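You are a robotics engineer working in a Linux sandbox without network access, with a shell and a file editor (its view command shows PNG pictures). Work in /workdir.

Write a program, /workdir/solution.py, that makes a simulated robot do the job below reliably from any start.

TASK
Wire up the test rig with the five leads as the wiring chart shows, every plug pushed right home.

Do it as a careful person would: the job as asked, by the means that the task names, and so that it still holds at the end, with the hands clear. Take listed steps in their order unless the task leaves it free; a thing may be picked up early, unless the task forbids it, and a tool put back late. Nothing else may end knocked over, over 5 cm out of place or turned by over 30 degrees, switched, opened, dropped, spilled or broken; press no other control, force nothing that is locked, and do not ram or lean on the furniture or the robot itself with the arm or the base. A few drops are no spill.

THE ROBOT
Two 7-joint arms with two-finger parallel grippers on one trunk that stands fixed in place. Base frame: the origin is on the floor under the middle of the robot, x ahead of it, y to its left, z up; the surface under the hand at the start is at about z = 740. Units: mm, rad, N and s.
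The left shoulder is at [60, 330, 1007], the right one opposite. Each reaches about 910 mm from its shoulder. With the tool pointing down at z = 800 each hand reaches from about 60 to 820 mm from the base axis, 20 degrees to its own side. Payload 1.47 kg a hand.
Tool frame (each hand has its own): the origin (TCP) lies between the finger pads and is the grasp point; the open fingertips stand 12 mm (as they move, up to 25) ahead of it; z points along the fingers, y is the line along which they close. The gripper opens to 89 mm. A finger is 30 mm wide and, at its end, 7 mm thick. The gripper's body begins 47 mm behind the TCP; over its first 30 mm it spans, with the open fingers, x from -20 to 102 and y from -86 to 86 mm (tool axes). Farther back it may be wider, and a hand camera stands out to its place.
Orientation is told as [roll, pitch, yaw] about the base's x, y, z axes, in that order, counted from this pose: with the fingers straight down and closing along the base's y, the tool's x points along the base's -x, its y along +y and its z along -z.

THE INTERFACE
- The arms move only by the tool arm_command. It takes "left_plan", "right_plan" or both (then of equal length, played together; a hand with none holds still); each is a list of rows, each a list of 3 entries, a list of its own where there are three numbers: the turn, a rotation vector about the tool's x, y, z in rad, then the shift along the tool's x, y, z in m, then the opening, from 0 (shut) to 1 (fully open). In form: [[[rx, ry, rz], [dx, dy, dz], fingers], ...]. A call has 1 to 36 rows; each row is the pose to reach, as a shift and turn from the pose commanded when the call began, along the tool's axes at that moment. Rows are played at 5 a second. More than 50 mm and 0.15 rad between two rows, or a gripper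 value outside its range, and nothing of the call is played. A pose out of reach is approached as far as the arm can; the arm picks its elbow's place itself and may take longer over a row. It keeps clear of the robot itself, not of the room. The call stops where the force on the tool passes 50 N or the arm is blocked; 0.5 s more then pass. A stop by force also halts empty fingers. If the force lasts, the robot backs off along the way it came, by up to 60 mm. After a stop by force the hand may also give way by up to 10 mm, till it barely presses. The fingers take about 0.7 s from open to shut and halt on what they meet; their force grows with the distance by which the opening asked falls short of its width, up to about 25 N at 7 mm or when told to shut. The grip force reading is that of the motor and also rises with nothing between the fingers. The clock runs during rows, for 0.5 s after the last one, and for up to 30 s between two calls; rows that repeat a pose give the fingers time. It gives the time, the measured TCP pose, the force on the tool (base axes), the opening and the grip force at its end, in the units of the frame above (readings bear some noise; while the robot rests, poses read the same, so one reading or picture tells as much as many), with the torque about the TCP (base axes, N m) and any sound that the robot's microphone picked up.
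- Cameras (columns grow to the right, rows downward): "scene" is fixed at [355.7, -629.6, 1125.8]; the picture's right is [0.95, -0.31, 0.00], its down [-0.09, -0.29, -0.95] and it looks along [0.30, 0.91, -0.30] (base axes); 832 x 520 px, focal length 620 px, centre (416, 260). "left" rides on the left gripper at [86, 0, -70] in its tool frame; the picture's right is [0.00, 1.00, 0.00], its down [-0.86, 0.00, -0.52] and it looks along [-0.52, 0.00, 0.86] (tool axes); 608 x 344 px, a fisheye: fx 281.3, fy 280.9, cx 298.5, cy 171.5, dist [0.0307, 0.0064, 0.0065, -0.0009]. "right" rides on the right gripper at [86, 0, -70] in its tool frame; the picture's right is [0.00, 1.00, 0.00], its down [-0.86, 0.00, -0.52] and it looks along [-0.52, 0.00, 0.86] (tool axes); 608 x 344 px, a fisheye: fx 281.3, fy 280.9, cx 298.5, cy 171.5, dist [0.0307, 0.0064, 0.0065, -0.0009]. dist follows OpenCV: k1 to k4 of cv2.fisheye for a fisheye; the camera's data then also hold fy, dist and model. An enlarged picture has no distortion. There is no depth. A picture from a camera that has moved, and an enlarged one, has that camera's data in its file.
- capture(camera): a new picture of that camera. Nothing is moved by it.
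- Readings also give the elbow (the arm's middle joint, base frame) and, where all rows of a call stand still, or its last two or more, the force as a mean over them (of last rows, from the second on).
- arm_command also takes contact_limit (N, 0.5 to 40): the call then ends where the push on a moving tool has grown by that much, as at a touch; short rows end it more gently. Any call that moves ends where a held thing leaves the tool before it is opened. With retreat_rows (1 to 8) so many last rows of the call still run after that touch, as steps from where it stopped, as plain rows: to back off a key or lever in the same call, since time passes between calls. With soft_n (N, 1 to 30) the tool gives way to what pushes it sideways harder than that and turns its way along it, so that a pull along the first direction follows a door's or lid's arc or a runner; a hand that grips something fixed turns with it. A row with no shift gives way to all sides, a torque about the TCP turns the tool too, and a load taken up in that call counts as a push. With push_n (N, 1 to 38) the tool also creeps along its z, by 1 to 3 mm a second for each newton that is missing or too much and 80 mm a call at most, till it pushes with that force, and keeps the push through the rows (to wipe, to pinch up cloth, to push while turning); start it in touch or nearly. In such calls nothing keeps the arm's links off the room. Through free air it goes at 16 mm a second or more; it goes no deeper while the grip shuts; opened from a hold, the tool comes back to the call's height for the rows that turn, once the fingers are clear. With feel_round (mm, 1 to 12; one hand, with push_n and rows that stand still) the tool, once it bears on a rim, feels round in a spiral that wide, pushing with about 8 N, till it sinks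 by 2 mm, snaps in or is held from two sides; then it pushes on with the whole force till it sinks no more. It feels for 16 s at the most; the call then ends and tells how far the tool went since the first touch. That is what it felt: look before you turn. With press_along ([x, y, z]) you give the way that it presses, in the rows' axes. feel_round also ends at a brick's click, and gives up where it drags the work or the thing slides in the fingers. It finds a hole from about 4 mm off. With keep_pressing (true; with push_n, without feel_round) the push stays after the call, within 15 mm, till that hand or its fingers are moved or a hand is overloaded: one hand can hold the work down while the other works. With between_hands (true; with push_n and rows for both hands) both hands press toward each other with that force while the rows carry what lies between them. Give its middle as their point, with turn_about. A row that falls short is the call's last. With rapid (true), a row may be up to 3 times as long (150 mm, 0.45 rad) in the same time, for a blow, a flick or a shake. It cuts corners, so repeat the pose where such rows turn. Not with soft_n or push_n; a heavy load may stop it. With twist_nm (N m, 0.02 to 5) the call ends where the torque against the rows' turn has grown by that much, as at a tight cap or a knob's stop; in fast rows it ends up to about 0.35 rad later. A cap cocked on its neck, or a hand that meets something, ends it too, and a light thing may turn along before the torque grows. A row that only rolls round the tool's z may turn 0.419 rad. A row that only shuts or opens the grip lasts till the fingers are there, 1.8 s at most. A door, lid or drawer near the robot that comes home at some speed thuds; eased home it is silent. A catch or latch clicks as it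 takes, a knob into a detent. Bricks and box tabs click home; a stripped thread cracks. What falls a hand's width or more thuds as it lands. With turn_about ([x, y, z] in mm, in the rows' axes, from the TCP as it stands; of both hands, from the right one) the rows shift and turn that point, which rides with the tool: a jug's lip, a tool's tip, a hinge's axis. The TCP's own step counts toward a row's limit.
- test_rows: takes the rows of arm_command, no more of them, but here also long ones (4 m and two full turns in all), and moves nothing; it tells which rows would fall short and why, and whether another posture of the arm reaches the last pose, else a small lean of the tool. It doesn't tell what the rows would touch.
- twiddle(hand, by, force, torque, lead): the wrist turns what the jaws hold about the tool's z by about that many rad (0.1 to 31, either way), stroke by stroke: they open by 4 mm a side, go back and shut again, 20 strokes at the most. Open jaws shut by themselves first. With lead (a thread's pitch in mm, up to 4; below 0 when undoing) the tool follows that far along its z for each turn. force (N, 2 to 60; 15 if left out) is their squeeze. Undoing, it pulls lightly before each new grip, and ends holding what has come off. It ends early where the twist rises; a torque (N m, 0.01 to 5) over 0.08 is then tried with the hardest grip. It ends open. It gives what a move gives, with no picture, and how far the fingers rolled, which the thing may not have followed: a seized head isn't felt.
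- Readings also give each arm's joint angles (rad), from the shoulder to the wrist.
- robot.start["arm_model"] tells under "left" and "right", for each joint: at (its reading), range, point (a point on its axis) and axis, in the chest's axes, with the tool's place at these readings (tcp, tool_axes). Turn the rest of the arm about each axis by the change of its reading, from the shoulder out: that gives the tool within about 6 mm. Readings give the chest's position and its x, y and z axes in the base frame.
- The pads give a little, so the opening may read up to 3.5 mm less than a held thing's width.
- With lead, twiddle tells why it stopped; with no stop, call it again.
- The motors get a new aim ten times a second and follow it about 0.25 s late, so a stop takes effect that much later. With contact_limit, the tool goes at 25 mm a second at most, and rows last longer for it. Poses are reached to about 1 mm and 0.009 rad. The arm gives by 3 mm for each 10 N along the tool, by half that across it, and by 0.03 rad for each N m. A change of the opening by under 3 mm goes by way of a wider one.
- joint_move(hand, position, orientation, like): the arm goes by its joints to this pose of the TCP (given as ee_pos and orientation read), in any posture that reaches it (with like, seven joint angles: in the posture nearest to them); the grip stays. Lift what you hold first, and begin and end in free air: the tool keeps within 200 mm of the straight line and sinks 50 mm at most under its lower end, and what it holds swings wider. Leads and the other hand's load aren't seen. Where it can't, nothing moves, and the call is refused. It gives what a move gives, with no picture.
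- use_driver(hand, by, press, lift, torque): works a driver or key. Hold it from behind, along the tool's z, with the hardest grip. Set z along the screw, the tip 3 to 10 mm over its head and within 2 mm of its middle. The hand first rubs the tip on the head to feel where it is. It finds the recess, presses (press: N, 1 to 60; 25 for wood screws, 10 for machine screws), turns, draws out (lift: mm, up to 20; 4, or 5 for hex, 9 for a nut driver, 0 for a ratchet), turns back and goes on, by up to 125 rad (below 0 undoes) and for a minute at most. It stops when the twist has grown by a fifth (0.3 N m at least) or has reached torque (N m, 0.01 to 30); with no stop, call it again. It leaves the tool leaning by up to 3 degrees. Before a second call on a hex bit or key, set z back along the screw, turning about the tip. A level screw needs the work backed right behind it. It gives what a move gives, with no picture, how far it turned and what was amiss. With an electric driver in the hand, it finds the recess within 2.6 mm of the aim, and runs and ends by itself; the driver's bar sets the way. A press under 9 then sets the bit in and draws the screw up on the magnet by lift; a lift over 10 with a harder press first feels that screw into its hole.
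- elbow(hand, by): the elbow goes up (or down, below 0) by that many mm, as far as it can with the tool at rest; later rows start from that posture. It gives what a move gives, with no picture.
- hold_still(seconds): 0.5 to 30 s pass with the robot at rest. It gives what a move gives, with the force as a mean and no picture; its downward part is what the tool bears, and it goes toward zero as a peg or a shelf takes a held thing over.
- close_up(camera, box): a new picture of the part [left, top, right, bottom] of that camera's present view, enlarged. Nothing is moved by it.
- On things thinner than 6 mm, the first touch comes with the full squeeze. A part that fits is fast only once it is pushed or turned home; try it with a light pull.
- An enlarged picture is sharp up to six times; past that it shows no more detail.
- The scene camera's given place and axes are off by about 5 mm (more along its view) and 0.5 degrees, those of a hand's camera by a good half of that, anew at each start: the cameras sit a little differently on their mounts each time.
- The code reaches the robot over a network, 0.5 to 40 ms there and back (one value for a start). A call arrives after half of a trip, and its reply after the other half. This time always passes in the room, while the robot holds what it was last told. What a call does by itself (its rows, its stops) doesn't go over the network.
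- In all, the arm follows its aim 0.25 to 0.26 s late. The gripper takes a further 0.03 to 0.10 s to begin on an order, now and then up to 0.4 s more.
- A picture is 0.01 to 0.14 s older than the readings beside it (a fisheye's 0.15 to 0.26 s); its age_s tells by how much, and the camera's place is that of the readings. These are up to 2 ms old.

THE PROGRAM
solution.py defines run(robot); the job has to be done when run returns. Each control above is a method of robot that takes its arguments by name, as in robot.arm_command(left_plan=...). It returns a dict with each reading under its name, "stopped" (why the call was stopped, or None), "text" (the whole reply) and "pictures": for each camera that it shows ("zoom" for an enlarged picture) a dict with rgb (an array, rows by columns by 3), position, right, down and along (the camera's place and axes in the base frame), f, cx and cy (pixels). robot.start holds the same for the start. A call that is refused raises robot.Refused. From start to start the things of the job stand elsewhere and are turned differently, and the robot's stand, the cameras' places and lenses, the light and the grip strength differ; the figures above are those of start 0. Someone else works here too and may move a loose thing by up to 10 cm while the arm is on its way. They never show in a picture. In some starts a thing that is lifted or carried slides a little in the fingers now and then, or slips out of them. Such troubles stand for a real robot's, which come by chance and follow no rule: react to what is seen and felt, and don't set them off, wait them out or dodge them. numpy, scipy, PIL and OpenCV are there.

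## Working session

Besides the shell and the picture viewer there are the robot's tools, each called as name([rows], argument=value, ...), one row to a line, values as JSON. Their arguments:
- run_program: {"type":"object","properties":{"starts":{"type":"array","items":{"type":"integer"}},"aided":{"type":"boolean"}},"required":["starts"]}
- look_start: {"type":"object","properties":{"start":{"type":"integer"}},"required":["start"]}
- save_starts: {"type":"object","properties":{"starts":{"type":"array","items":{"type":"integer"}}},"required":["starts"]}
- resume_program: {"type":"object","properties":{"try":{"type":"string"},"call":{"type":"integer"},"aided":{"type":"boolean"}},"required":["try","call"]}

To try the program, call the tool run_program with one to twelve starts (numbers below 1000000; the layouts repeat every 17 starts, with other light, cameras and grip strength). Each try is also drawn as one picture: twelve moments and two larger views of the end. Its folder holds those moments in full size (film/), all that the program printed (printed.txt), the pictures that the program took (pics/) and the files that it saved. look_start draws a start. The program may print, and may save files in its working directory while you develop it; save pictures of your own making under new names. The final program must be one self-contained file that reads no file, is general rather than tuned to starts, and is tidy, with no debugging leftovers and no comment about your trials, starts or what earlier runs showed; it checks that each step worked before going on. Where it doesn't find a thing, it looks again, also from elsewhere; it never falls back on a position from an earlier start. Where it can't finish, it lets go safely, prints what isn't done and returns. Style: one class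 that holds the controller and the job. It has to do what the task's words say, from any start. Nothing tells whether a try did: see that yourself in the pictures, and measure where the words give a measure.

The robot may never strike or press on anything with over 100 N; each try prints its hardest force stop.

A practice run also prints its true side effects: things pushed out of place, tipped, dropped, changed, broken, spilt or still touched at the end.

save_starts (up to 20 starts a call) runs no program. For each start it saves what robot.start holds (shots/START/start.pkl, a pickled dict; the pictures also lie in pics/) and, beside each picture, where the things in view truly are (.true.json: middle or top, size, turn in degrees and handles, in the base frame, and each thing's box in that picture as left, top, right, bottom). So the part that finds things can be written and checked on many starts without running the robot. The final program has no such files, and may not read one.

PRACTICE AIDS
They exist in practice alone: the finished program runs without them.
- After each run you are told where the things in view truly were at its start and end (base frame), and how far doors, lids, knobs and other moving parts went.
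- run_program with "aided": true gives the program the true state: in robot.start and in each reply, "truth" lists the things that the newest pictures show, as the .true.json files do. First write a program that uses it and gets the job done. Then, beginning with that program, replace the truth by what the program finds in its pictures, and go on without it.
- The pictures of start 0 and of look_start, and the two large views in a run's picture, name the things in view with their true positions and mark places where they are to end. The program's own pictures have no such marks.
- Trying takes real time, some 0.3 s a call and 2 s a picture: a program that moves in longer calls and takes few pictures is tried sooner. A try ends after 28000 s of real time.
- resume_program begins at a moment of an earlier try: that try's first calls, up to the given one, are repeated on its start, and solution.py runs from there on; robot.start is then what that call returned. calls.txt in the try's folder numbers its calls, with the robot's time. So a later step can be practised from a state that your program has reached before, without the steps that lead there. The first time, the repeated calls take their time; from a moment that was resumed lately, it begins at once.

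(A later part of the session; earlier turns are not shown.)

run_program(starts=[0], aided=true)

```text
start 0: the program ran to its end; ended at 10 s after 18 calls; force stops 0; side effects: none; picture: runs/003_start0/film.png
truly, at the start (base frame, mm): red power lead middle [555.0, 410.0, 743.0]; yellow power plug middle [639.0, 451.0, 746.0], turned -84.0 degrees; yellow power plug middle [646.0, 387.0, 746.0], turned -84.0 degrees; red power lead middle [528.0, 8.0, 743.0]; yellow power plug middle [594.0, 74.0, 746.0], turned -65.0 degrees; yellow power plug middle [621.0, 16.0, 746.0], turned -65.0 degrees; black motor lead middle [558.0, 320.0, 743.0]; orange motor plug middle [645.0, 349.0, 746.0], turned -92.0 degrees; orange motor plug middle [643.0, 285.0, 746.0], turned -92.0 degrees; blue signal lead middle [558.0, 205.0, 743.0]; white signal plug middle [648.0, 186.0, 746.0], turned -122.0 degrees; white signal plug middle [614.0, 132.0, 746.0], turned -122.0 degrees; blue signal lead middle [566.0, -148.0, 743.0]; white signal plug middle [640.0, -93.0, 746.0], turned -73.0 degrees; white signal plug middle [658.0, -154.0, 746.0], turned -73.0 degrees; flight controller middle [518.0, -260.0, 744.0], turned 0.0 degrees
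truly, at the end (base frame, mm): red power lead middle [555.0, 410.0, 743.0]; yellow power plug middle [639.0, 451.0, 746.0], turned -84.0 degrees; yellow power plug middle [646.0, 387.0, 746.0], turned -84.0 degrees; red power lead middle [528.0, 8.0, 743.0]; yellow power plug middle [594.0, 74.0, 746.0], turned -65.0 degrees; yellow power plug middle [621.0, 16.0, 746.0], turned -65.0 degrees; black motor lead middle [558.0, 320.0, 743.0]; orange motor plug middle [645.0, 349.0, 746.0], turned -92.0 degrees; orange motor plug middle [643.0, 285.0, 746.0], turned -92.0 degrees; blue signal lead middle [558.0, 205.0, 743.0]; white signal plug middle [648.0, 186.0, 746.0], turned -122.0 degrees; white signal plug middle [614.0, 132.0, 746.0], turned -122.0 degrees; blue signal lead middle [566.0, -148.0, 743.0]; white signal plug middle [640.0, -93.0, 746.0], turned -73.0 degrees; white signal plug middle [658.0, -154.0, 746.0], turned -73.0 degrees; flight controller middle [518.0, -260.0, 744.0], turned 0.0 degrees
 of: [0.524, -6.109]
the left forearm leant on something, up to 53 N
chest position: [0.0, 0.1, 1007.1]
chest axes: [[1.0, 0.0, 0.0], [0.0, 1.0, 0.0], [0.0, 0.0, 1.0]]
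hardest press of base, trunk or arm so far: 51 N
stops so far: 2
stopped in row 2 (left hand): the arm was blocked (forearm on something outside); the commanded pose is now the measured one
[]
{'position': array([ 517.5,  363.6, 1004.4]), 'right': array([-0.0035,  0.9998,  0.0206]), 'down': array([ 0.8545, -0.0078,  0.5194]), 'along': array([ 0.5194,  0.0194, -0.8542]), 'f': 484.3, 'cx': 300.1, 'cy': 212.6, 'age_s': 0.193} (608, 608, 3)
t: 7.7
left_ee_pos: [660.0, 249.2, 831.8]
left_orientation: [0.0, 0.0, -0.002]
left_force: [-0.8, 0.1, 0.1]
left_torque: [0.02, 0.04, 0.04]
left_opening: 26.4
left_gripper_force: 0.1
left_joint angles: [2.62, -0.808, -2.269, 1.576, -0.677, 1.084, -2.616]
left_elbow: [285.9, 411.0, 1185.2]
right_ee_pos: [462.0, -200.2, 997.4]
right_orientation: [0.0, 0.0, 0.0]
right_force: [-0.1, -0.7, 0.0]
right_torque: [0.03, 0.01, 0.0]
right_opening: 88.9
right_gripper_force: 0.1
right_joint angles: [0.342, -0.175, -0.028, 2.142, -0.005, 1.175, -2.824]
right_elbow: [60.5, -329.8, 1305.4]
left joints allow a turn about the tool's z of: [0.524, -5.934]
chest position: [0.0, 0.0, 1007.1]
chest axes: [[1.0, -0.0001, 0.0], [0.0001, 1.0, 0.0], [0.0, 0.0, 1.0]]
hardest press of base, trunk or arm so far: 51 N
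stops so far: 2
[]
t: 9.5
left_ee_pos: [599.9, 251.0, 897.4]
left_orientation: [0.004, -0.501, 0.002]
left_force: [-0.5, 0.3, -0.3]
left_torque: [0.0, 0.01, 0.0]
left_opening: 26.4
left_gripper_force: 0.1
left_joint angles: [2.231, -0.236, -2.105, 2.283, -0.817, 0.325, -2.349]
left_elbow: [154.8, 378.8, 1283.2]
right_ee_pos: [462.1, -199.9, 997.3]
right_orientation: [0.0, 0.0, 0.0]
right_force: [-0.5, -0.5, 0.2]
right_torque: [0.03, 0.02, -0.03]
right_opening: 88.9
right_gripper_force: 0.1
right_joint angles: [0.342, -0.175, -0.028, 2.142, -0.005, 1.176, -2.824]
right_elbow: [60.5, -329.8, 1305.4]
left joints allow a turn about the tool's z of: [0.873, -5.76]
chest position: [0.0, 0.0, 1007.1]
chest axes: [[1.0, 0.0001, 0.0], [-0.0001, 1.0, 0.0], [0.0, 0.0, 1.0]]
hardest press of base, trunk or arm so far: 51 N
stops so far: 2
[]
{'position': array([ 355.7, -629.6, 1125.8]), 'right': array([ 0.9503, -0.3114,  0.    ]), 'down': array([-0.0947, -0.2889, -0.9527]), 'along': array([ 0.2966,  0.9053, -0.3041]), 'f': 3581.7, 'cx': -127.1, 'cy': -693.3, 'age_s': 0.03} (520, 832, 3)
```

```bash
cd /workdir/runs/003_start0; ls . pics film; cat calls.txt; grep -n -i -E "stop|leant|ee_pos|elbow|joint ang" printed.txt | head -60
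```

```text
.:
calls.txt
film
film.png
pics
printed.txt
solution.py

film:
00_0s.png
01_0s.png
02_0s.png
03_6s.png
04_6s.png
05_6s.png
06_6s.png
07_6s.png
08_6s.png
09_10s.png
10_10s.png
11_10s.png

pics:
000_left.json
000_left.png
000_right.json
000_right.png
000_scene.json
000_scene.png
003_left.json
003_left.png
004_zoom.json
004_zoom.png
007_left.json
007_left.png
008_zoom.json
008_zoom.png
010_left.json
010_left.png
011_zoom.json
011_zoom.png
013_left.json
013_left.png
014_zoom.json
014_zoom.png
015_zoom.json
015_zoom.png
016_zoom.json
016_zoom.png
017_zoom.json
017_zoom.png
018_zoom.json
018_zoom.png
019_zoom.json
019_zoom.png
1 1.6 s arm_command
2 4.3 s arm_command
3 4.3 s capture
4 4.3 s close_up
5 6.0 s arm_command
6 6.0 s capture
7 6.0 s close_up
8 7.7 s arm_command
9 7.7 s capture
10 7.7 s close_up
11 9.5 s arm_command
12 9.5 s capture
13 9.5 s close_up
14 9.5 s close_up
15 9.5 s close_up
16 9.5 s close_up
17 9.6 s close_up
18 9.6 s close_up
2:left_ee_pos: [380.3, 263.9, 1130.0]
8:left_joint angles: [0.672, -0.518, -0.325, 2.025, -0.159, 1.613, -2.761]
9:left_elbow: [-8.5, 407.0, 1286.1]
10:right_ee_pos: [461.9, -201.2, 997.3]
16:right_joint angles: [0.34, -0.178, -0.03, 2.143, -0.005, 1.175, -2.827]
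17:right_elbow: [60.9, -332.2, 1306.8]
23:left_ee_pos: [596.0, 362.6, 937.6]
29:left_joint angles: [2.145, -0.489, -2.028, 1.785, -0.48, 1.182, -2.871]
30:left_elbow: [185.6, 436.1, 1255.6]
31:right_ee_pos: [461.9, -201.0, 997.3]
37:right_joint angles: [0.34, -0.176, -0.028, 2.143, -0.005, 1.175, -2.826]
38:right_elbow: [60.5, -329.8, 1305.4]
40:the left forearm leant on something, up to 25 N
43:stops so far: 1
44:stopped in row 10 (left hand): the arm was blocked; the commanded pose is now the measured one
50:left_ee_pos: [603.9, 364.2, 934.7]
56:left_joint angles: [2.21, -0.475, -2.101, 1.77, -0.468, 1.161, -2.883]
57:left_elbow: [190.8, 428.5, 1254.8]
58:right_ee_pos: [462.1, -200.0, 997.4]
64:right_joint angles: [0.342, -0.175, -0.028, 2.142, -0.005, 1.175, -2.824]
65:right_elbow: [60.5, -329.8, 1305.4]
67:the left forearm leant on something, up to 53 N
71:stops so far: 2
72:stopped in row 2 (left hand): the arm was blocked (forearm on something outside); the commanded pose is now the measured one
76:left_ee_pos: [660.0, 249.2, 831.8]
82:left_joint angles: [2.62, -0.808, -2.269, 1.576, -0.677, 1.084, -2.616]
83:left_elbow: [285.9, 411.0, 1185.2]
84:right_ee_pos: [462.0, -200.2, 997.4]
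90:right_joint angles: [0.342, -0.175, -0.028, 2.142, -0.005, 1.175, -2.824]
91:right_elbow: [60.5, -329.8, 1305.4]
96:stops so far: 2
99:left_ee_pos: [599.9, 251.0, 897.4]
105:left_joint angles: [2.231, -0.236, -2.105, 2.283, -0.817, 0.325, -2.349]
106:left_elbow: [154.8, 378.8, 1283.2]
107:right_ee_pos: [462.1, -199.9, 997.3]
113:right_joint angles: [0.342, -0.175, -0.028, 2.142, -0.005, 1.176, -2.824]
114:right_elbow: [60.5, -329.8, 1305.4]
119:stops so far: 2
```

View /workdir/runs/003_start0/film.png

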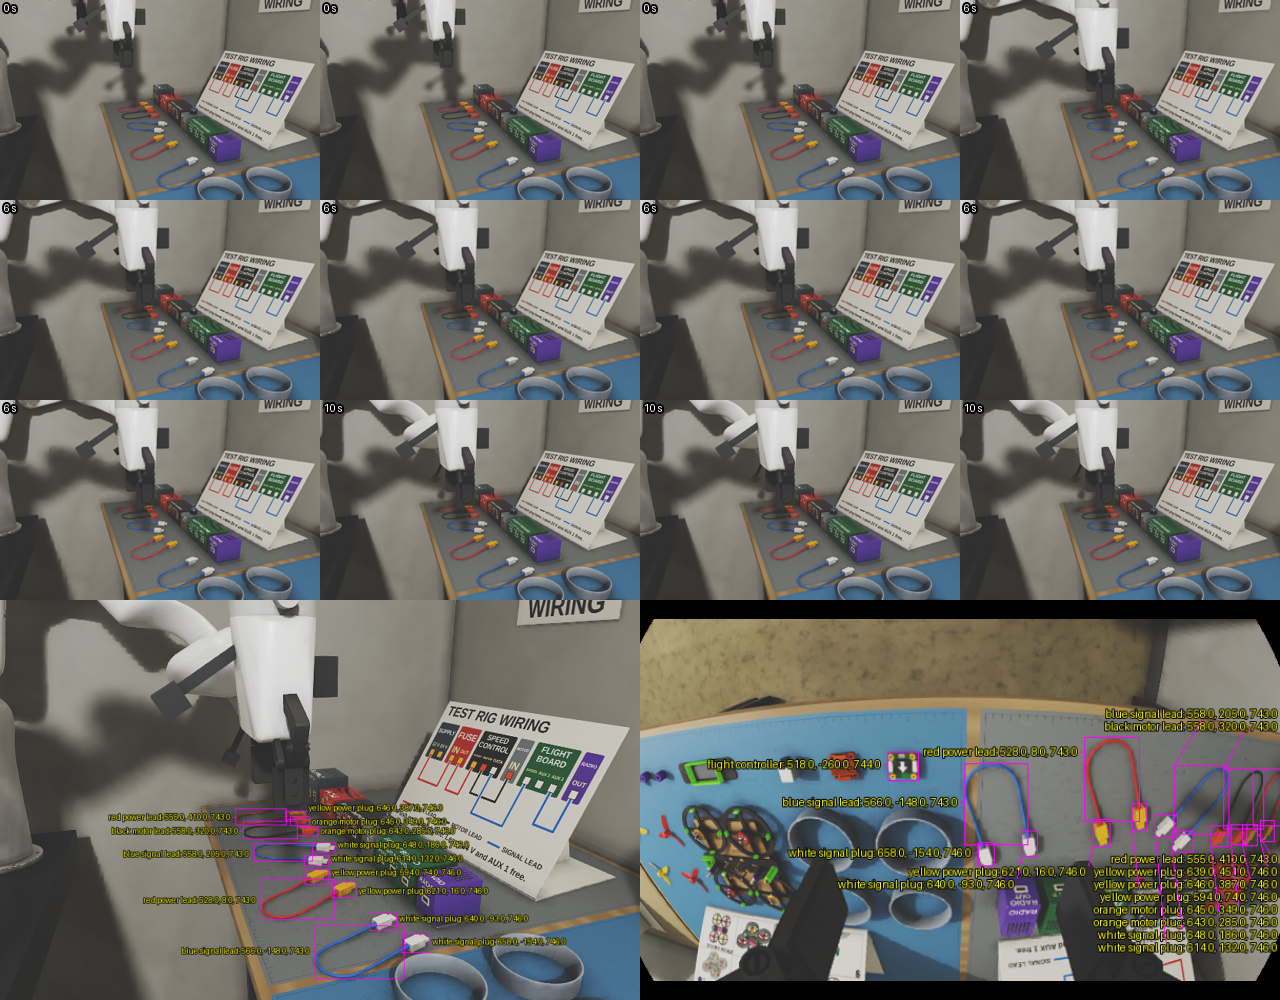

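```bash
cd /workdir/runs/003_start0/pics; python3 - <<'E'
import cv2, numpy as np
a=[cv2.imread(f'{n}_left.png') for n in ['003','007','010','013']]
m=np.vstack([np.hstack(a[:2]),np.hstack(a[2:])])
cv2.imwrite('/workdir/tmp/a.png',cv2.resize(m,None,fx=1.4,fy=1.4,interpolation=cv2.INTER_CUBIC))
a=[cv2.imread(f'{n}_zoom.png') for n in ['004','008','011','014']]
m=np.vstack([np.hstack(a[:2]),np.hstack(a[2:])])
cv2.imwrite('/workdir/tmp/b.png',m)
a=[cv2.imread(f'{n}_zoom.png') for n in ['015','016','017','018']]
print([x.shape for x in a])
m=np.vstack([np.hstack(a[:2]),np.hstack(a[2:])])
cv2.imwrite('/workdir/tmp/c.png',m)
E
cat 011_zoom.json 014_zoom.json 010_left.json
```

```text
[(520, 832, 3), (520, 832, 3), (520, 832, 3), (520, 832, 3)]
{"position": [573.9, 250.5, 901.3], "right": [0.0024, 1.0, 0.0013], "down": [0.855, -0.0028, 0.5187], "along": [0.5187, -0.0001, -0.855], "f": 484.3, "cx": 300.1, "cy": 212.6, "age_s": 0.216}{"position": [490.7, 251.6, 917.4], "right": [-0.0032, 1.0, 0.0035], "down": [0.5022, -0.0015, 0.8648], "along": [0.8648, 0.0045, -0.5021], "f": 488.3, "cx": 300.2, "cy": 380.7, "age_s": 0.196}{"position": [573.9, 250.5, 901.3], "right": [0.0025, 1.0, 0.0013], "down": [0.8551, -0.0028, 0.5186], "along": [0.5186, -0.0001, -0.8551], "f": 281.3, "cx": 298.5, "cy": 171.5, "fy": 280.9, "dist": [0.0307, 0.0064, 0.0065, -0.0009], "model": "fisheye", "age_s": 0.206}
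```

View /workdir/tmp/a.png

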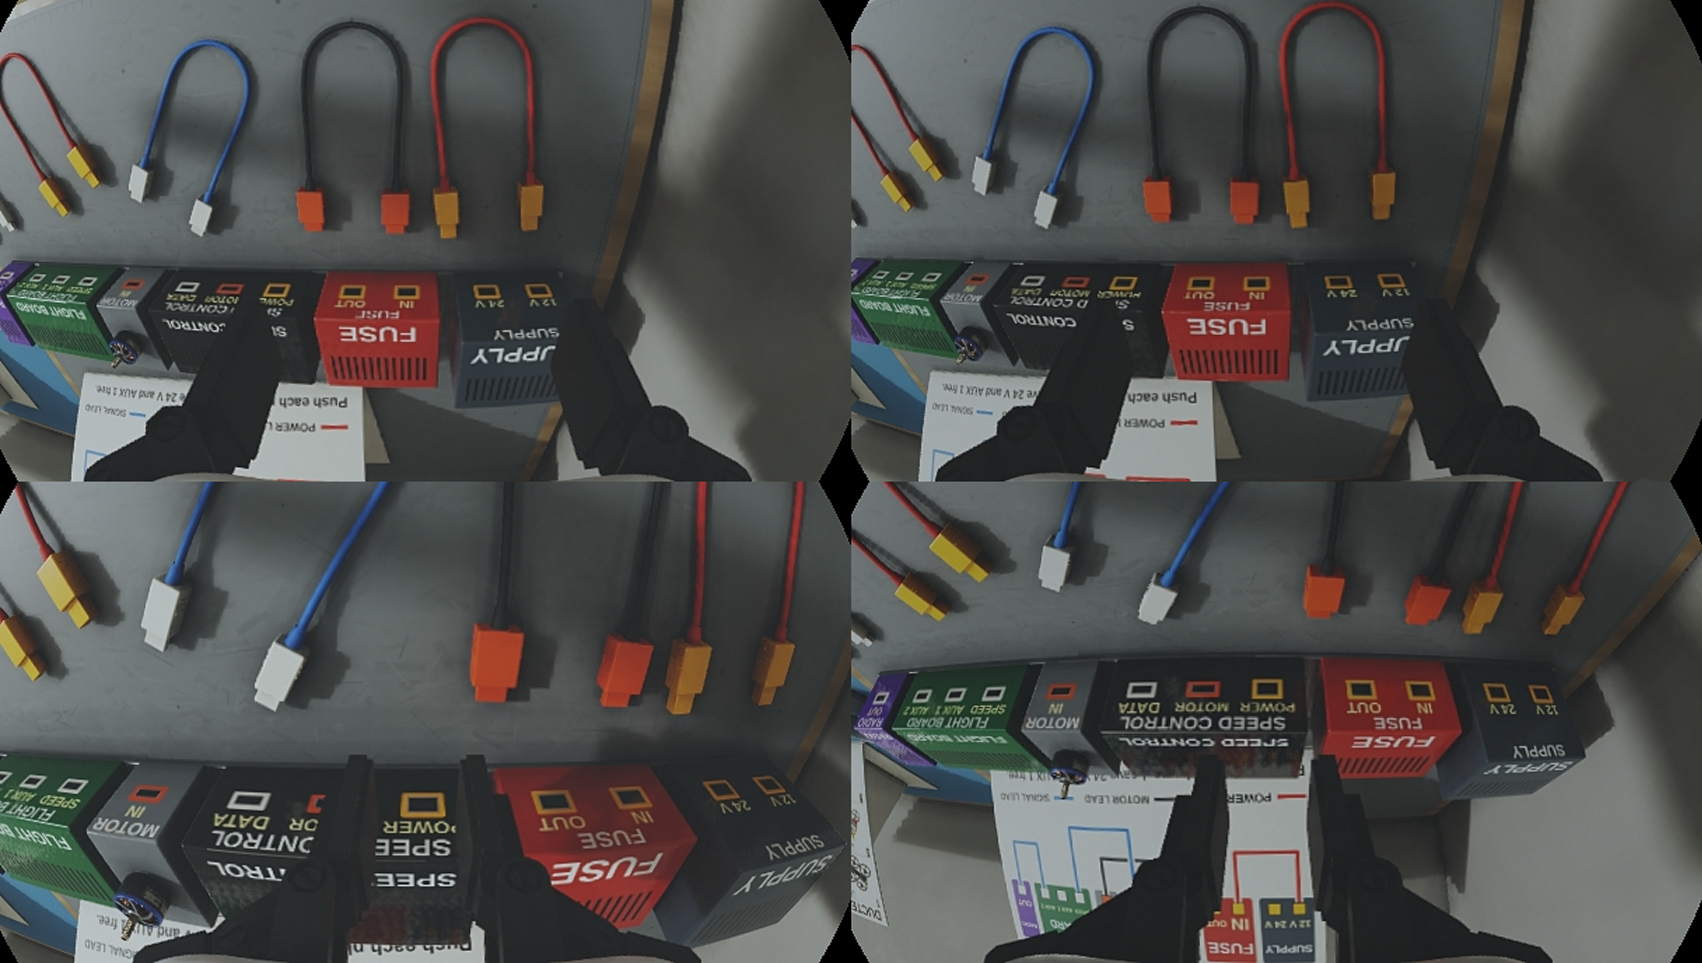

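View /workdir/tmp/b.png

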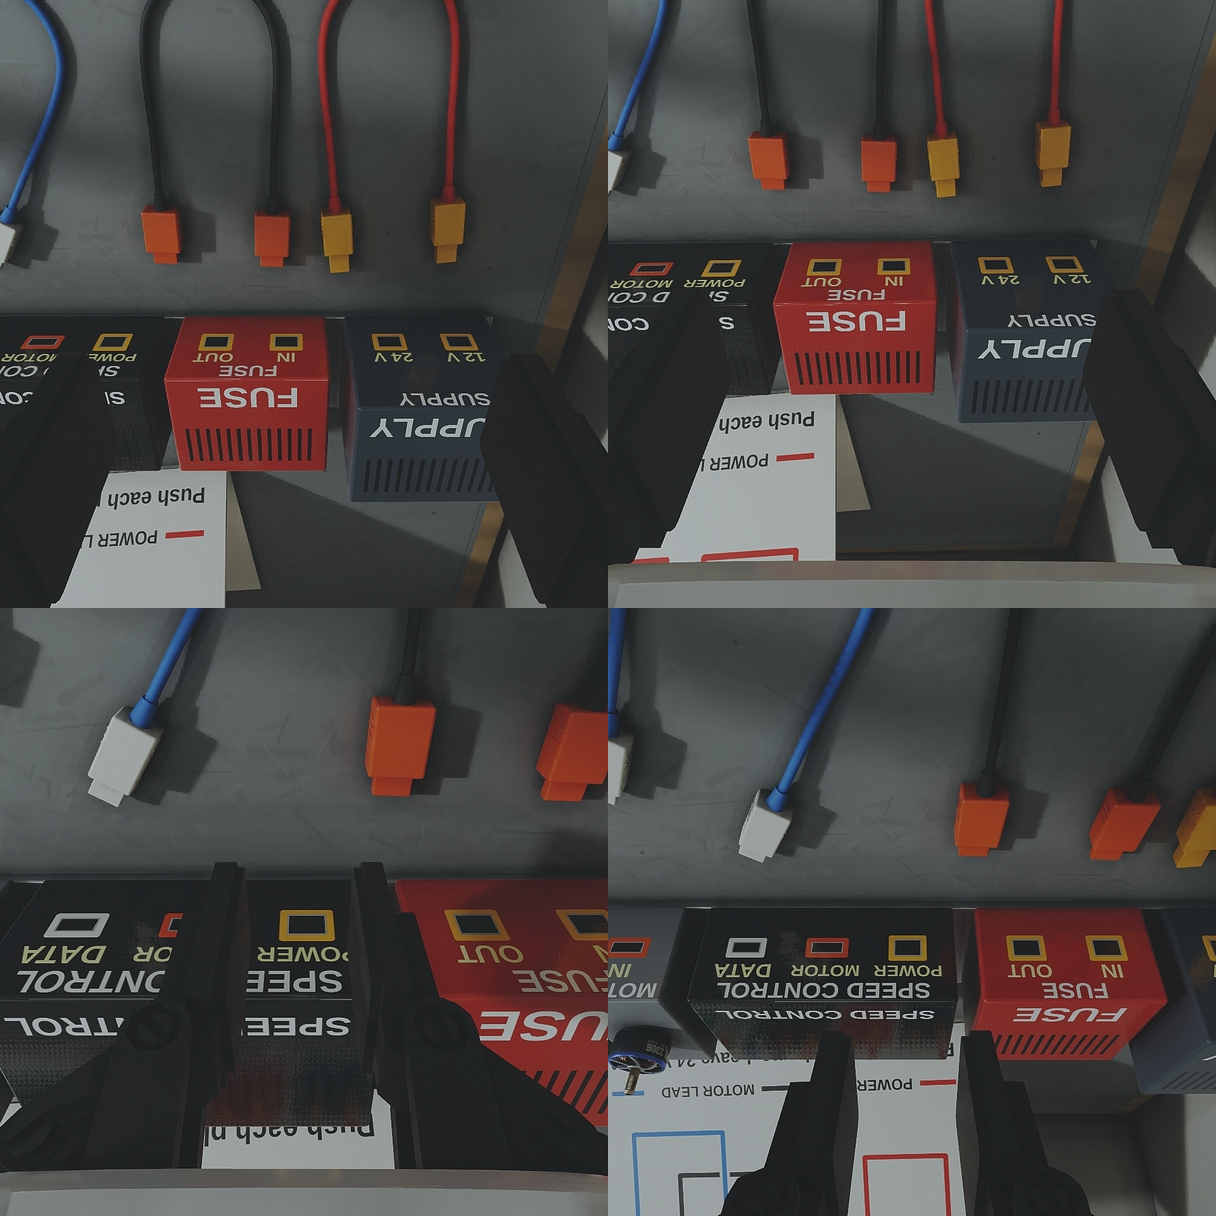

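View /workdir/tmp/c.png

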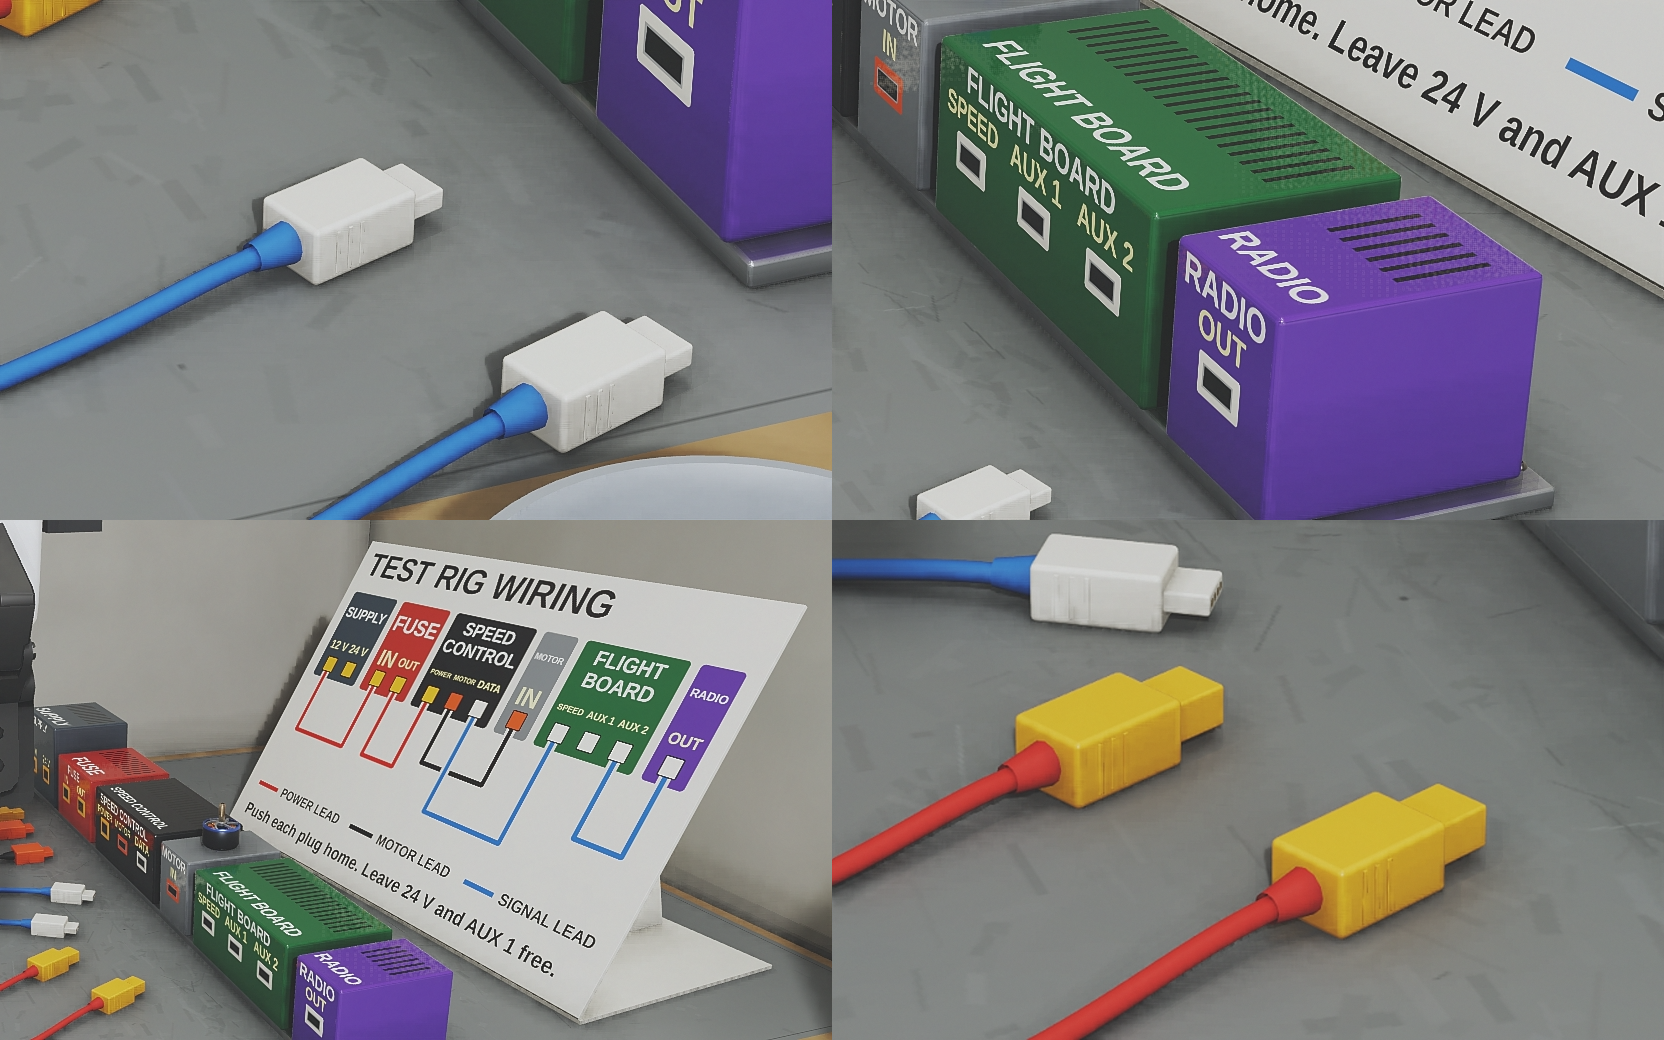

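```bash
cd /workdir; cat > dev.py <<'E'
import numpy as np, cv2, json, pickle
from scipy.spatial.transform import Rotation as Rot
R0=np.diag([-1.,1,-1])
def rot(rpy): return Rot.from_euler('xyz',rpy).as_matrix()@R0
def load(path):
    d=json.load(open(path+'.json')); d={k:(np.array(v) if isinstance(v,list) else v) for k,v in d.items()}
    d['rgb']=cv2.imread(path+'.png')[:,:,::-1].copy(); return d
def proj(c,P):
    P=np.asarray(P,float); M=np.array([c['right'],c['down'],c['along']]); q=(P-c['position'])@M.T
    if c.get('model')=='fisheye':
        r=np.hypot(q[...,0],q[...,1])+1e-9; th=np.arctan2(r,q[...,2]); k=c['dist']
        td=th*(1+k[0]*th**2+k[1]*th**4+k[2]*th**6+k[3]*th**8)
        return np.stack([c['cx']+c['f']*td*q[...,0]/r,c['cy']+c['fy']*td*q[...,1]/r],-1)
    return np.stack([c['cx']+c['f']*q[...,0]/q[...,2],c['cy']+c['f']*q[...,1]/q[...,2]],-1)
def ray(c,uv):
    uv=np.asarray(uv,float); M=np.array([c['right'],c['down'],c['along']])
    x=(uv[...,0]-c['cx'])/c['f']; y=(uv[...,1]-c['cy'])/c.get('fy',c['f'])
    if c.get('model')=='fisheye':
        td=np.hypot(x,y)+1e-12; th=td.copy(); k=c['dist']
        for _ in range(10): th=td/(1+k[0]*th**2+k[1]*th**4+k[2]*th**6+k[3]*th**8)
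        q=np.stack([np.sin(th)*x/td,np.sin(th)*y/td,np.cos(th)],-1)
    else:
        q=np.stack([x,y,np.ones_like(x)],-1); q/=np.linalg.norm(q,axis=-1,keepdims=True)
    return q@M
def onz(c,uv,z):
    r=ray(c,uv); return c['position']+r*((z-c['position'][2])/r[...,2])[...,None]
def ortho(c,z,xr,yr,s=1.0):
    xs=np.arange(xr[1],xr[0],-s); ys=np.arange(yr[1],yr[0],-s)
    P=np.stack([*np.meshgrid(xs,ys,indexing='ij'),np.full((len(xs),len(ys)),z)],-1)
    uv=proj(c,P).astype(np.float32)
    return cv2.remap(c['rgb'],uv[...,0],uv[...,1],cv2.INTER_CUBIC)
def save(p,im): cv2.imwrite(p,np.ascontiguousarray(im[:,:,::-1]))
E
python3 - <<'E'
from dev import *
ims=[]
for s in [0,3,4,8]:
    d=pickle.load(open(f'shots/{s}/start.pkl','rb'))
    c=d['pictures']['left']
    a=ortho(c,0,(-300,900),(0,800),2.0); b=ortho(c,740,(-300,900),(0,800),2.0)
    for im in (a,b):
        for y in range(400,800,50):
            cv2.line(im,(int((800-y)/2),0),(int((800-y)/2),600),(255,255,0),1) if y%100==0 else None
    ims.append(np.vstack([a,b]))
save('tmp/a.png',np.hstack(ims))
for s in range(17):
    d=pickle.load(open(f'shots/{s}/start.pkl','rb'))
    o=[]
    for h in ['left','right']:
        c=d['pictures'][h]; R=rot(d[h+'_orientation'])
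        o+=[np.round(R.T@(c['position']-d[h+'_ee_pos']),1),np.round(R.T@c['along'],4),c['f'],c['cx'],c['cy']]
    print(s,*o)
E
```

```text
0 [ 86.4   1.  -69.5] [-5.180e-01  4.000e-04  8.553e-01] 281.3 298.5 171.5 [ 86.   -0.2 -68.8] [-0.518   0.      0.8554] 281.3 298.5 171.5
1 [ 85.6  -0.  -70. ] [-0.5154 -0.0018  0.8569] 281.3 298.5 171.5 [ 86.2   0.2 -69.6] [-0.515  -0.002   0.8572] 281.3 298.5 171.5
2 [ 86.2  -0.3 -69.8] [-0.5156  0.001   0.8568] 281.3 298.5 171.5 [ 86.5   0.2 -69.1] [-0.5153  0.0012  0.857 ] 281.3 298.5 171.5
3 [ 87.    0.6 -70.1] [-0.5167 -0.0019  0.8562] 281.3 298.5 171.5 [ 86.    0.  -69.1] [-0.5172 -0.0017  0.8559] 281.3 298.5 171.5
4 [ 85.8  -1.1 -69.8] [-5.156e-01 -7.000e-04  8.568e-01] 281.3 298.5 171.5 [ 86.4   0.3 -69. ] [-5.154e-01 -5.000e-04  8.569e-01] 281.3 298.5 171.5
5 [ 87.2   0.1 -69.8] [-5.151e-01 -4.000e-04  8.572e-01] 281.3 298.5 171.5 [ 86.    0.3 -69.5] [-0.5154  0.      0.857 ] 281.3 298.5 171.5
6 [ 85.3   0.  -69.7] [-5.17e-01  2.00e-04  8.56e-01] 281.3 298.5 171.5 [ 86.6  -0.2 -69.3] [-5.176e-01  7.000e-04  8.556e-01] 281.3 298.5 171.5
7 [ 86.7   0.6 -69.8] [-5.194e-01  2.000e-04  8.546e-01] 281.3 298.5 171.5 [ 86.2  -0.4 -69. ] [-5.199e-01 -2.000e-04  8.542e-01] 281.3 298.5 171.5
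8 [ 85.2  -0.3 -69.9] [-0.5177  0.      0.8555] 281.3 298.5 171.5 [ 86.5   0.3 -68.9] [-5.178e-01  1.000e-04  8.555e-01] 281.3 298.5 171.5
9 [ 86.8   0.6 -70. ] [-0.5179 -0.0018  0.8555] 281.3 298.5 171.5 [ 86.1   0.1 -69.1] [-0.5178 -0.0021  0.8555] 281.3 298.5 171.5
10 [ 86.6  -1.1 -69.7] [-0.5171 -0.001   0.8559] 281.3 298.5 171.5 [ 86.2   0.2 -69. ] [-0.5173 -0.001   0.8558] 281.3 298.5 171.5
11 [ 86.7  -0.7 -69.8] [-5.178e-01  7.000e-04  8.555e-01] 281.3 298.5 171.5 [ 85.9   0.2 -69.1] [-5.179e-01  3.000e-04  8.555e-01] 281.3 298.5 171.5
12 [ 86.   -1.1 -70.1] [-0.5169  0.0011  0.856 ] 281.3 298.5 171.5 [ 86.2   0.6 -69.2] [-5.175e-01  7.000e-04  8.557e-01] 281.3 298.5 171.5
13 [ 85.3   0.6 -69.8] [-0.5168  0.0011  0.8561] 281.3 298.5 171.5 [ 86.6   0.1 -68.9] [-5.163e-01  3.000e-04  8.564e-01] 281.3 298.5 171.5
14 [ 85.6   0.8 -69.9] [-0.5175 -0.0016  0.8557] 281.3 298.5 171.5 [ 86.6   0.3 -69. ] [-0.518  -0.0016  0.8554] 281.3 298.5 171.5
15 [ 86.7   0.5 -70.1] [-5.166e-01  2.000e-04  8.562e-01] 281.3 298.5 171.5 [ 86.1  -0.1 -69.1] [-5.169e-01  4.000e-04  8.561e-01] 281.3 298.5 171.5
16 [ 87.2  -0.8 -69.8] [-5.178e-01  6.000e-04  8.554e-01] 281.3 298.5 171.5 [ 85.8   0.3 -69.1] [-5.173e-01 -2.000e-04  8.558e-01] 281.3 298.5 171.5
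```

View /workdir/tmp/a.png

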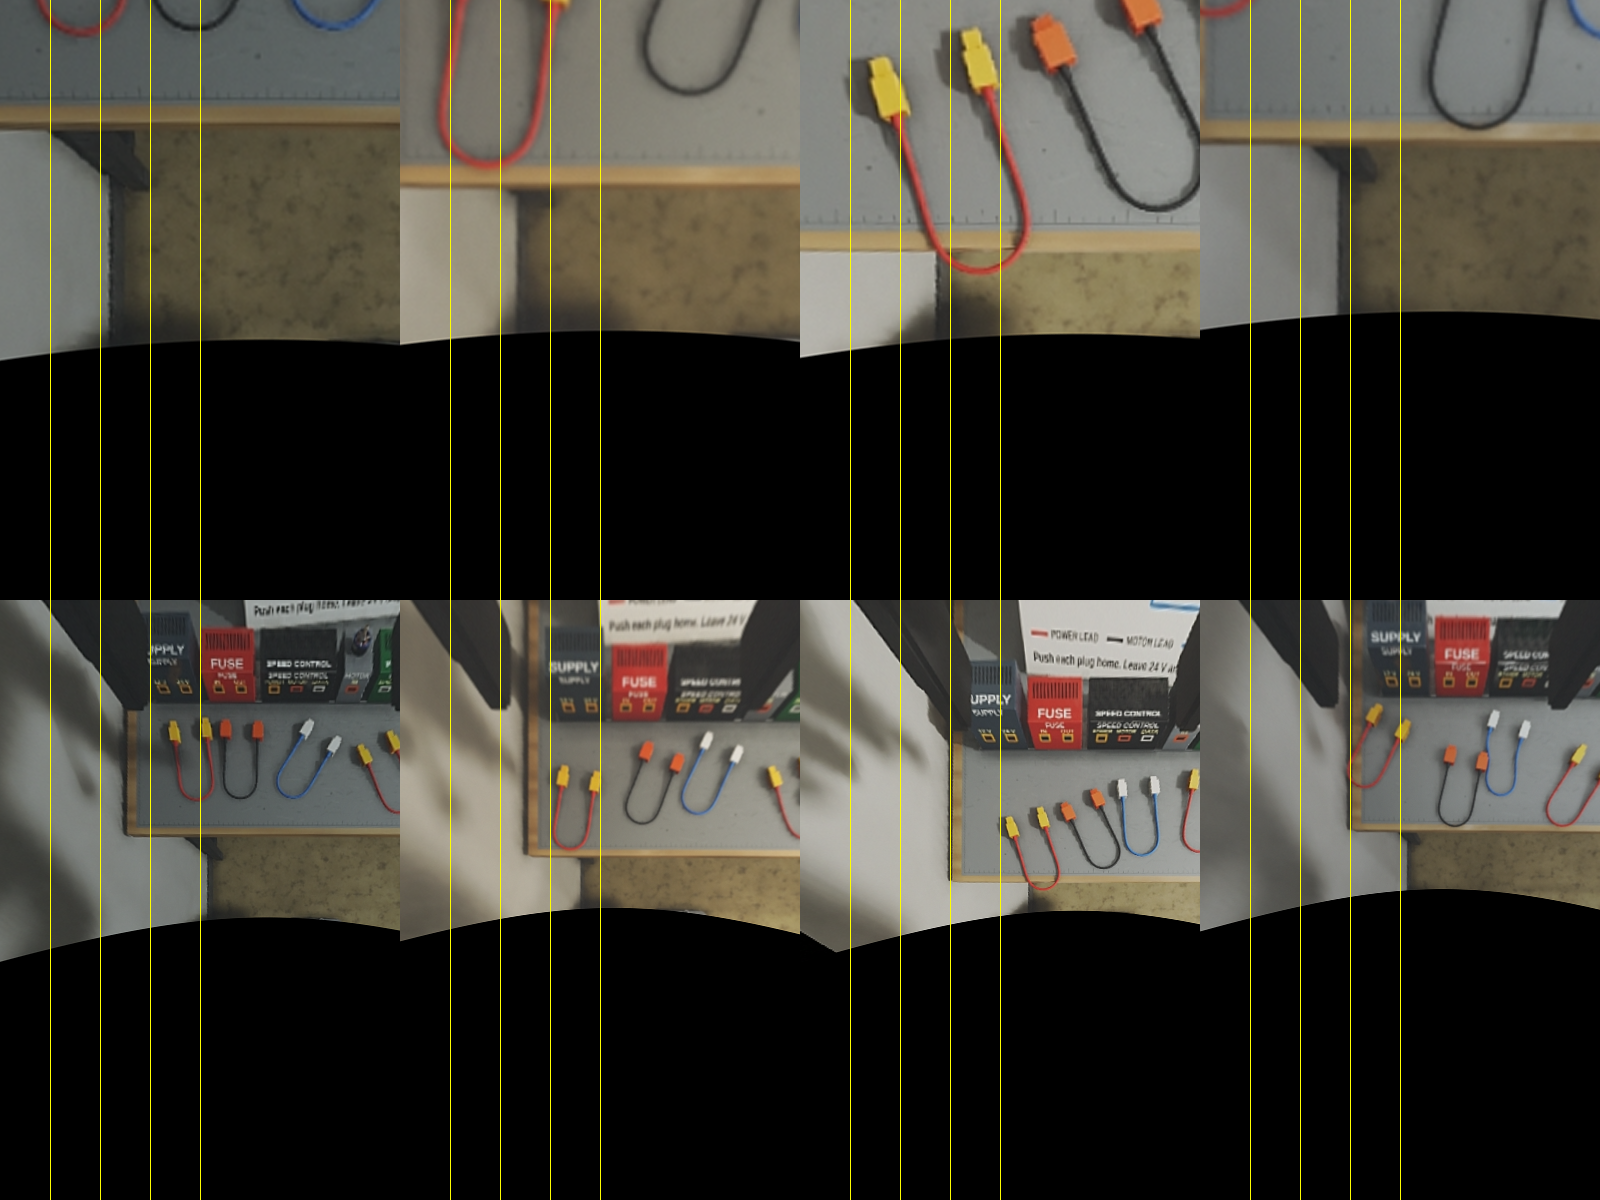

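```bash
cd /workdir; cat >> dev.py <<'E'
class Arm:
    def __init__(s,m):
        s.at=np.array(m['at']); s.P=np.array(m['point'])+[0,0,1007]; s.A=np.array(m['axis']); s.A/=np.linalg.norm(s.A,axis=1,keepdims=True)
        s.tcp=np.array(m['tcp'])+[0,0,1007]; s.R=np.array(m['tool_axes']).T; s.rng=np.array(m['range'])
    def fk(s,q):
        R=np.eye(3); t=np.zeros(3); pts=[];ax=[]
        for i in range(7):
            pts.append(R@s.P[i]+t); ax.append(R@s.A[i])
            Ri=Rot.from_rotvec(s.A[i]*(q[i]-s.at[i])).as_matrix()
            t=t+R@(s.P[i]-Ri@s.P[i]); R=R@Ri
        return R@s.tcp+t,R@s.R,np.array(pts),np.array(ax)
    def ik(s,p,R,q0,ey=None):
        from scipy.optimize import least_squares
        def f(q):
            a,b,pts,ax=s.fk(q)
            r=[*(a-p),*(300*Rot.from_matrix(b@R.T).as_rotvec()),*(0.01*(q-q0))]
            if ey is not None: r.append(0.02*(pts[3,1]-ey))
            return r
        o=least_squares(f,q0,bounds=(s.rng[:,0],s.rng[:,1]))
        return o.x,np.linalg.norm(o.fun[:6])
E
python3 - <<'E'
from dev import *
np.set_printoptions(precision=2,suppress=True,linewidth=150)
d=pickle.load(open('shots/0/start.pkl','rb'))
L=Arm(d['arm_model']['left']);Rr=Arm(d['arm_model']['right'])
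print(L.fk(np.zeros(7)))
print(L.fk([2.62, -0.808, -2.269, 1.576, -0.677, 1.084, -2.616])[0],'660.0, 249.2, 831.8')
for pitch in [0,-0.2,-0.3]:
  for p in [[705,470,783],[600,420,783],[440,440,765],[400,246,765],[705,45,783],[621,-40,765],[705,-95,783],[450,300,1000]]:
    for ey in [250]:
        q,e=L.ik(np.array(p),rot([0,pitch,0]),np.array([-1.0,0.5,0.5,2,0,1.4,2.8]),ey)
        print(pitch,p,q,round(e,2),L.fk(q)[2][3],L.fk(q)[2][4])
E
```

```text
(array([ -40.88,  330.03, 1889.26]), array([[-1., -0.,  0.],
       [ 0., -1., -0.],
       [ 0., -0.,  1.]]), array([[  60.  ,  330.  , 1007.  ],
       [  60.  ,  330.  , 1007.  ],
       [  60.  ,  329.95, 1300.02],
       [ 112.57,  329.96, 1300.  ],
       [  35.12,  329.95, 1642.45],
       [  35.12,  329.95, 1642.45],
       [ -40.89,  330.04, 1739.46]]), array([[ 0.,  0., -1.],
       [ 0.,  1.,  0.],
       [ 0.,  0., -1.],
       [ 0.,  1.,  0.],
       [-0.,  0., -1.],
       [ 0.,  1.,  0.],
       [-0.,  0., -1.]]))
[659.79 249.47 831.14] 660.0, 249.2, 831.8
0 [705, 470, 783] [ 0.45  1.35 -1.32  1.22  1.27  1.42  2.42] 0.0 [ 341.97  250.02 1058.98] [ 647.9   419.81 1029.8 ]
0 [600, 420, 783] [ 0.55  0.69 -0.8   1.88  0.66  0.85  2.55] 0.0 [ 263.37  250.   1209.11] [ 537.01  377.44 1029.8 ]
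0 [440, 440, 765] [ 0.89  0.42 -1.1   2.48  0.72  0.59  2.34] 0.0 [ 185.06  250.   1265.01] [ 387.14  385.36 1011.8 ]
0 [400, 246, 765] [-1.57 -0.22  1.9   2.66  0.49  0.45  3.03] 0.0 [ 109.82  250.   1289.37] [ 324.46  237.47 1011.8 ]
0 [705, 45, 783] [ 0.97  1.54 -1.58  1.02  1.57  1.57  3.05] 20.49 [ 267.96  117.28 1017.45] [ 613.67   56.8  1027.34]
0 [621, -40, 765] [ 1.3   1.53 -1.53  1.32  1.57  1.52  3.05] 33.29 [ 187.78   61.32 1016.41] [ 531.07  -11.96 1009.09]
0 [705, -95, 783] [ 1.1   1.49 -1.46  1.02  1.57  1.41  3.05] 87.9 [ 238.56   92.46 1024.25] [ 573.18  -13.48 1015.46]
0 [450, 300, 1000] [-0.77 -0.4   0.74  2.23  0.28  1.23  2.97] 0.0 [  28.89  250.   1292.04] [ 375.07  287.13 1246.8 ]
-0.2 [705, 470, 783] [ 0.46  1.03 -0.95  1.52  1.07  0.94  2.34] 0.0 [ 317.78  250.01 1132.53] [ 603.94  415.58 1014.33]
-0.2 [600, 420, 783] [ 0.6   0.6  -0.79  2.06  0.85  0.58  2.38] 0.0 [ 243.96  250.   1226.93] [ 497.32  367.25 1014.  ]
-0.2 [440, 440, 765] [ 0.97  0.38 -1.13  2.58  1.12  0.4   2.  ] 0.0 [ 171.7   250.   1271.07] [ 360.38  370.68 1000.68]
-0.2 [400, 246, 765] [-1.38 -0.2   1.83  2.79  0.74  0.16  2.89] 0.0 [  96.48  250.   1291.4 ] [278.84 226.95 992.26]
-0.2 [705, 45, 783] [ 1.13  1.55 -1.56  1.21  1.57  1.36  3.05] 1.05 [ 233.55   88.19 1010.99] [ 581.24   39.37 1009.73]
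-0.2 [621, -40, 765] [ 1.45  1.53 -1.48  1.48  1.57  1.28  3.05] 22.07 [ 148.36   45.85 1014.44] [491.95 -22.19 990.2 ]
-0.2 [705, -95, 783] [ 1.2   1.51 -1.45  1.14  1.57  1.22  3.05] 68.78 [ 213.82   75.46 1019.41] [548.88 -27.39 998.68]
-0.2 [450, 300, 1000] [-0.55 -0.52  0.55  2.42  0.33  1.    2.96] 0.0 [ -16.96  250.   1283.21] [ 327.75  285.93 1227.04]
-0.3 [705, 470, 783] [ 0.47  0.96 -0.89  1.62  1.13  0.78  2.26] 0.0 [ 309.38  250.01 1148.48] [ 586.22  411.03 1004.6 ]
-0.3 [600, 420, 783] [ 0.61  0.58 -0.77  2.12  1.02  0.46  2.22] 0.0 [ 238.15  250.   1231.66] [ 483.03  359.54 1005.16]
-0.3 [440, 440, 765] [ 0.99  0.37 -1.12  2.6   1.42  0.35  1.73] 0.0 [ 169.56  250.   1271.96] [355.44 364.96 997.18]
-0.3 [400, 246, 765] [-1.55 -0.18  2.1   2.8   1.12 -0.01  2.6 ] 0.0 [ 103.72  250.   1290.38] [265.05 206.43 981.59]
-0.3 [705, 45, 783] [ 1.16  1.3  -1.2   1.34  1.24  0.99  3.05] 0.11 [ 218.86   85.34 1066.26] [559.73  38.41 996.4 ]
-0.3 [621, -40, 765] [ 1.51  1.52 -1.45  1.55  1.57  1.14  3.05] 18.12 [ 129.46   40.65 1014.71] [472.11 -26.07 977.16]
-0.3 [705, -95, 783] [ 1.26  1.51 -1.43  1.19  1.57  1.11  3.05] 61.08 [ 200.37   67.69 1016.66] [535.23 -33.65 987.1 ]
-0.3 [450, 300, 1000] [-0.48 -0.59  0.51  2.51  0.36  0.88  2.94] 0.0 [ -37.79  250.   1276.54] [ 305.89  284.87 1213.76]
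```

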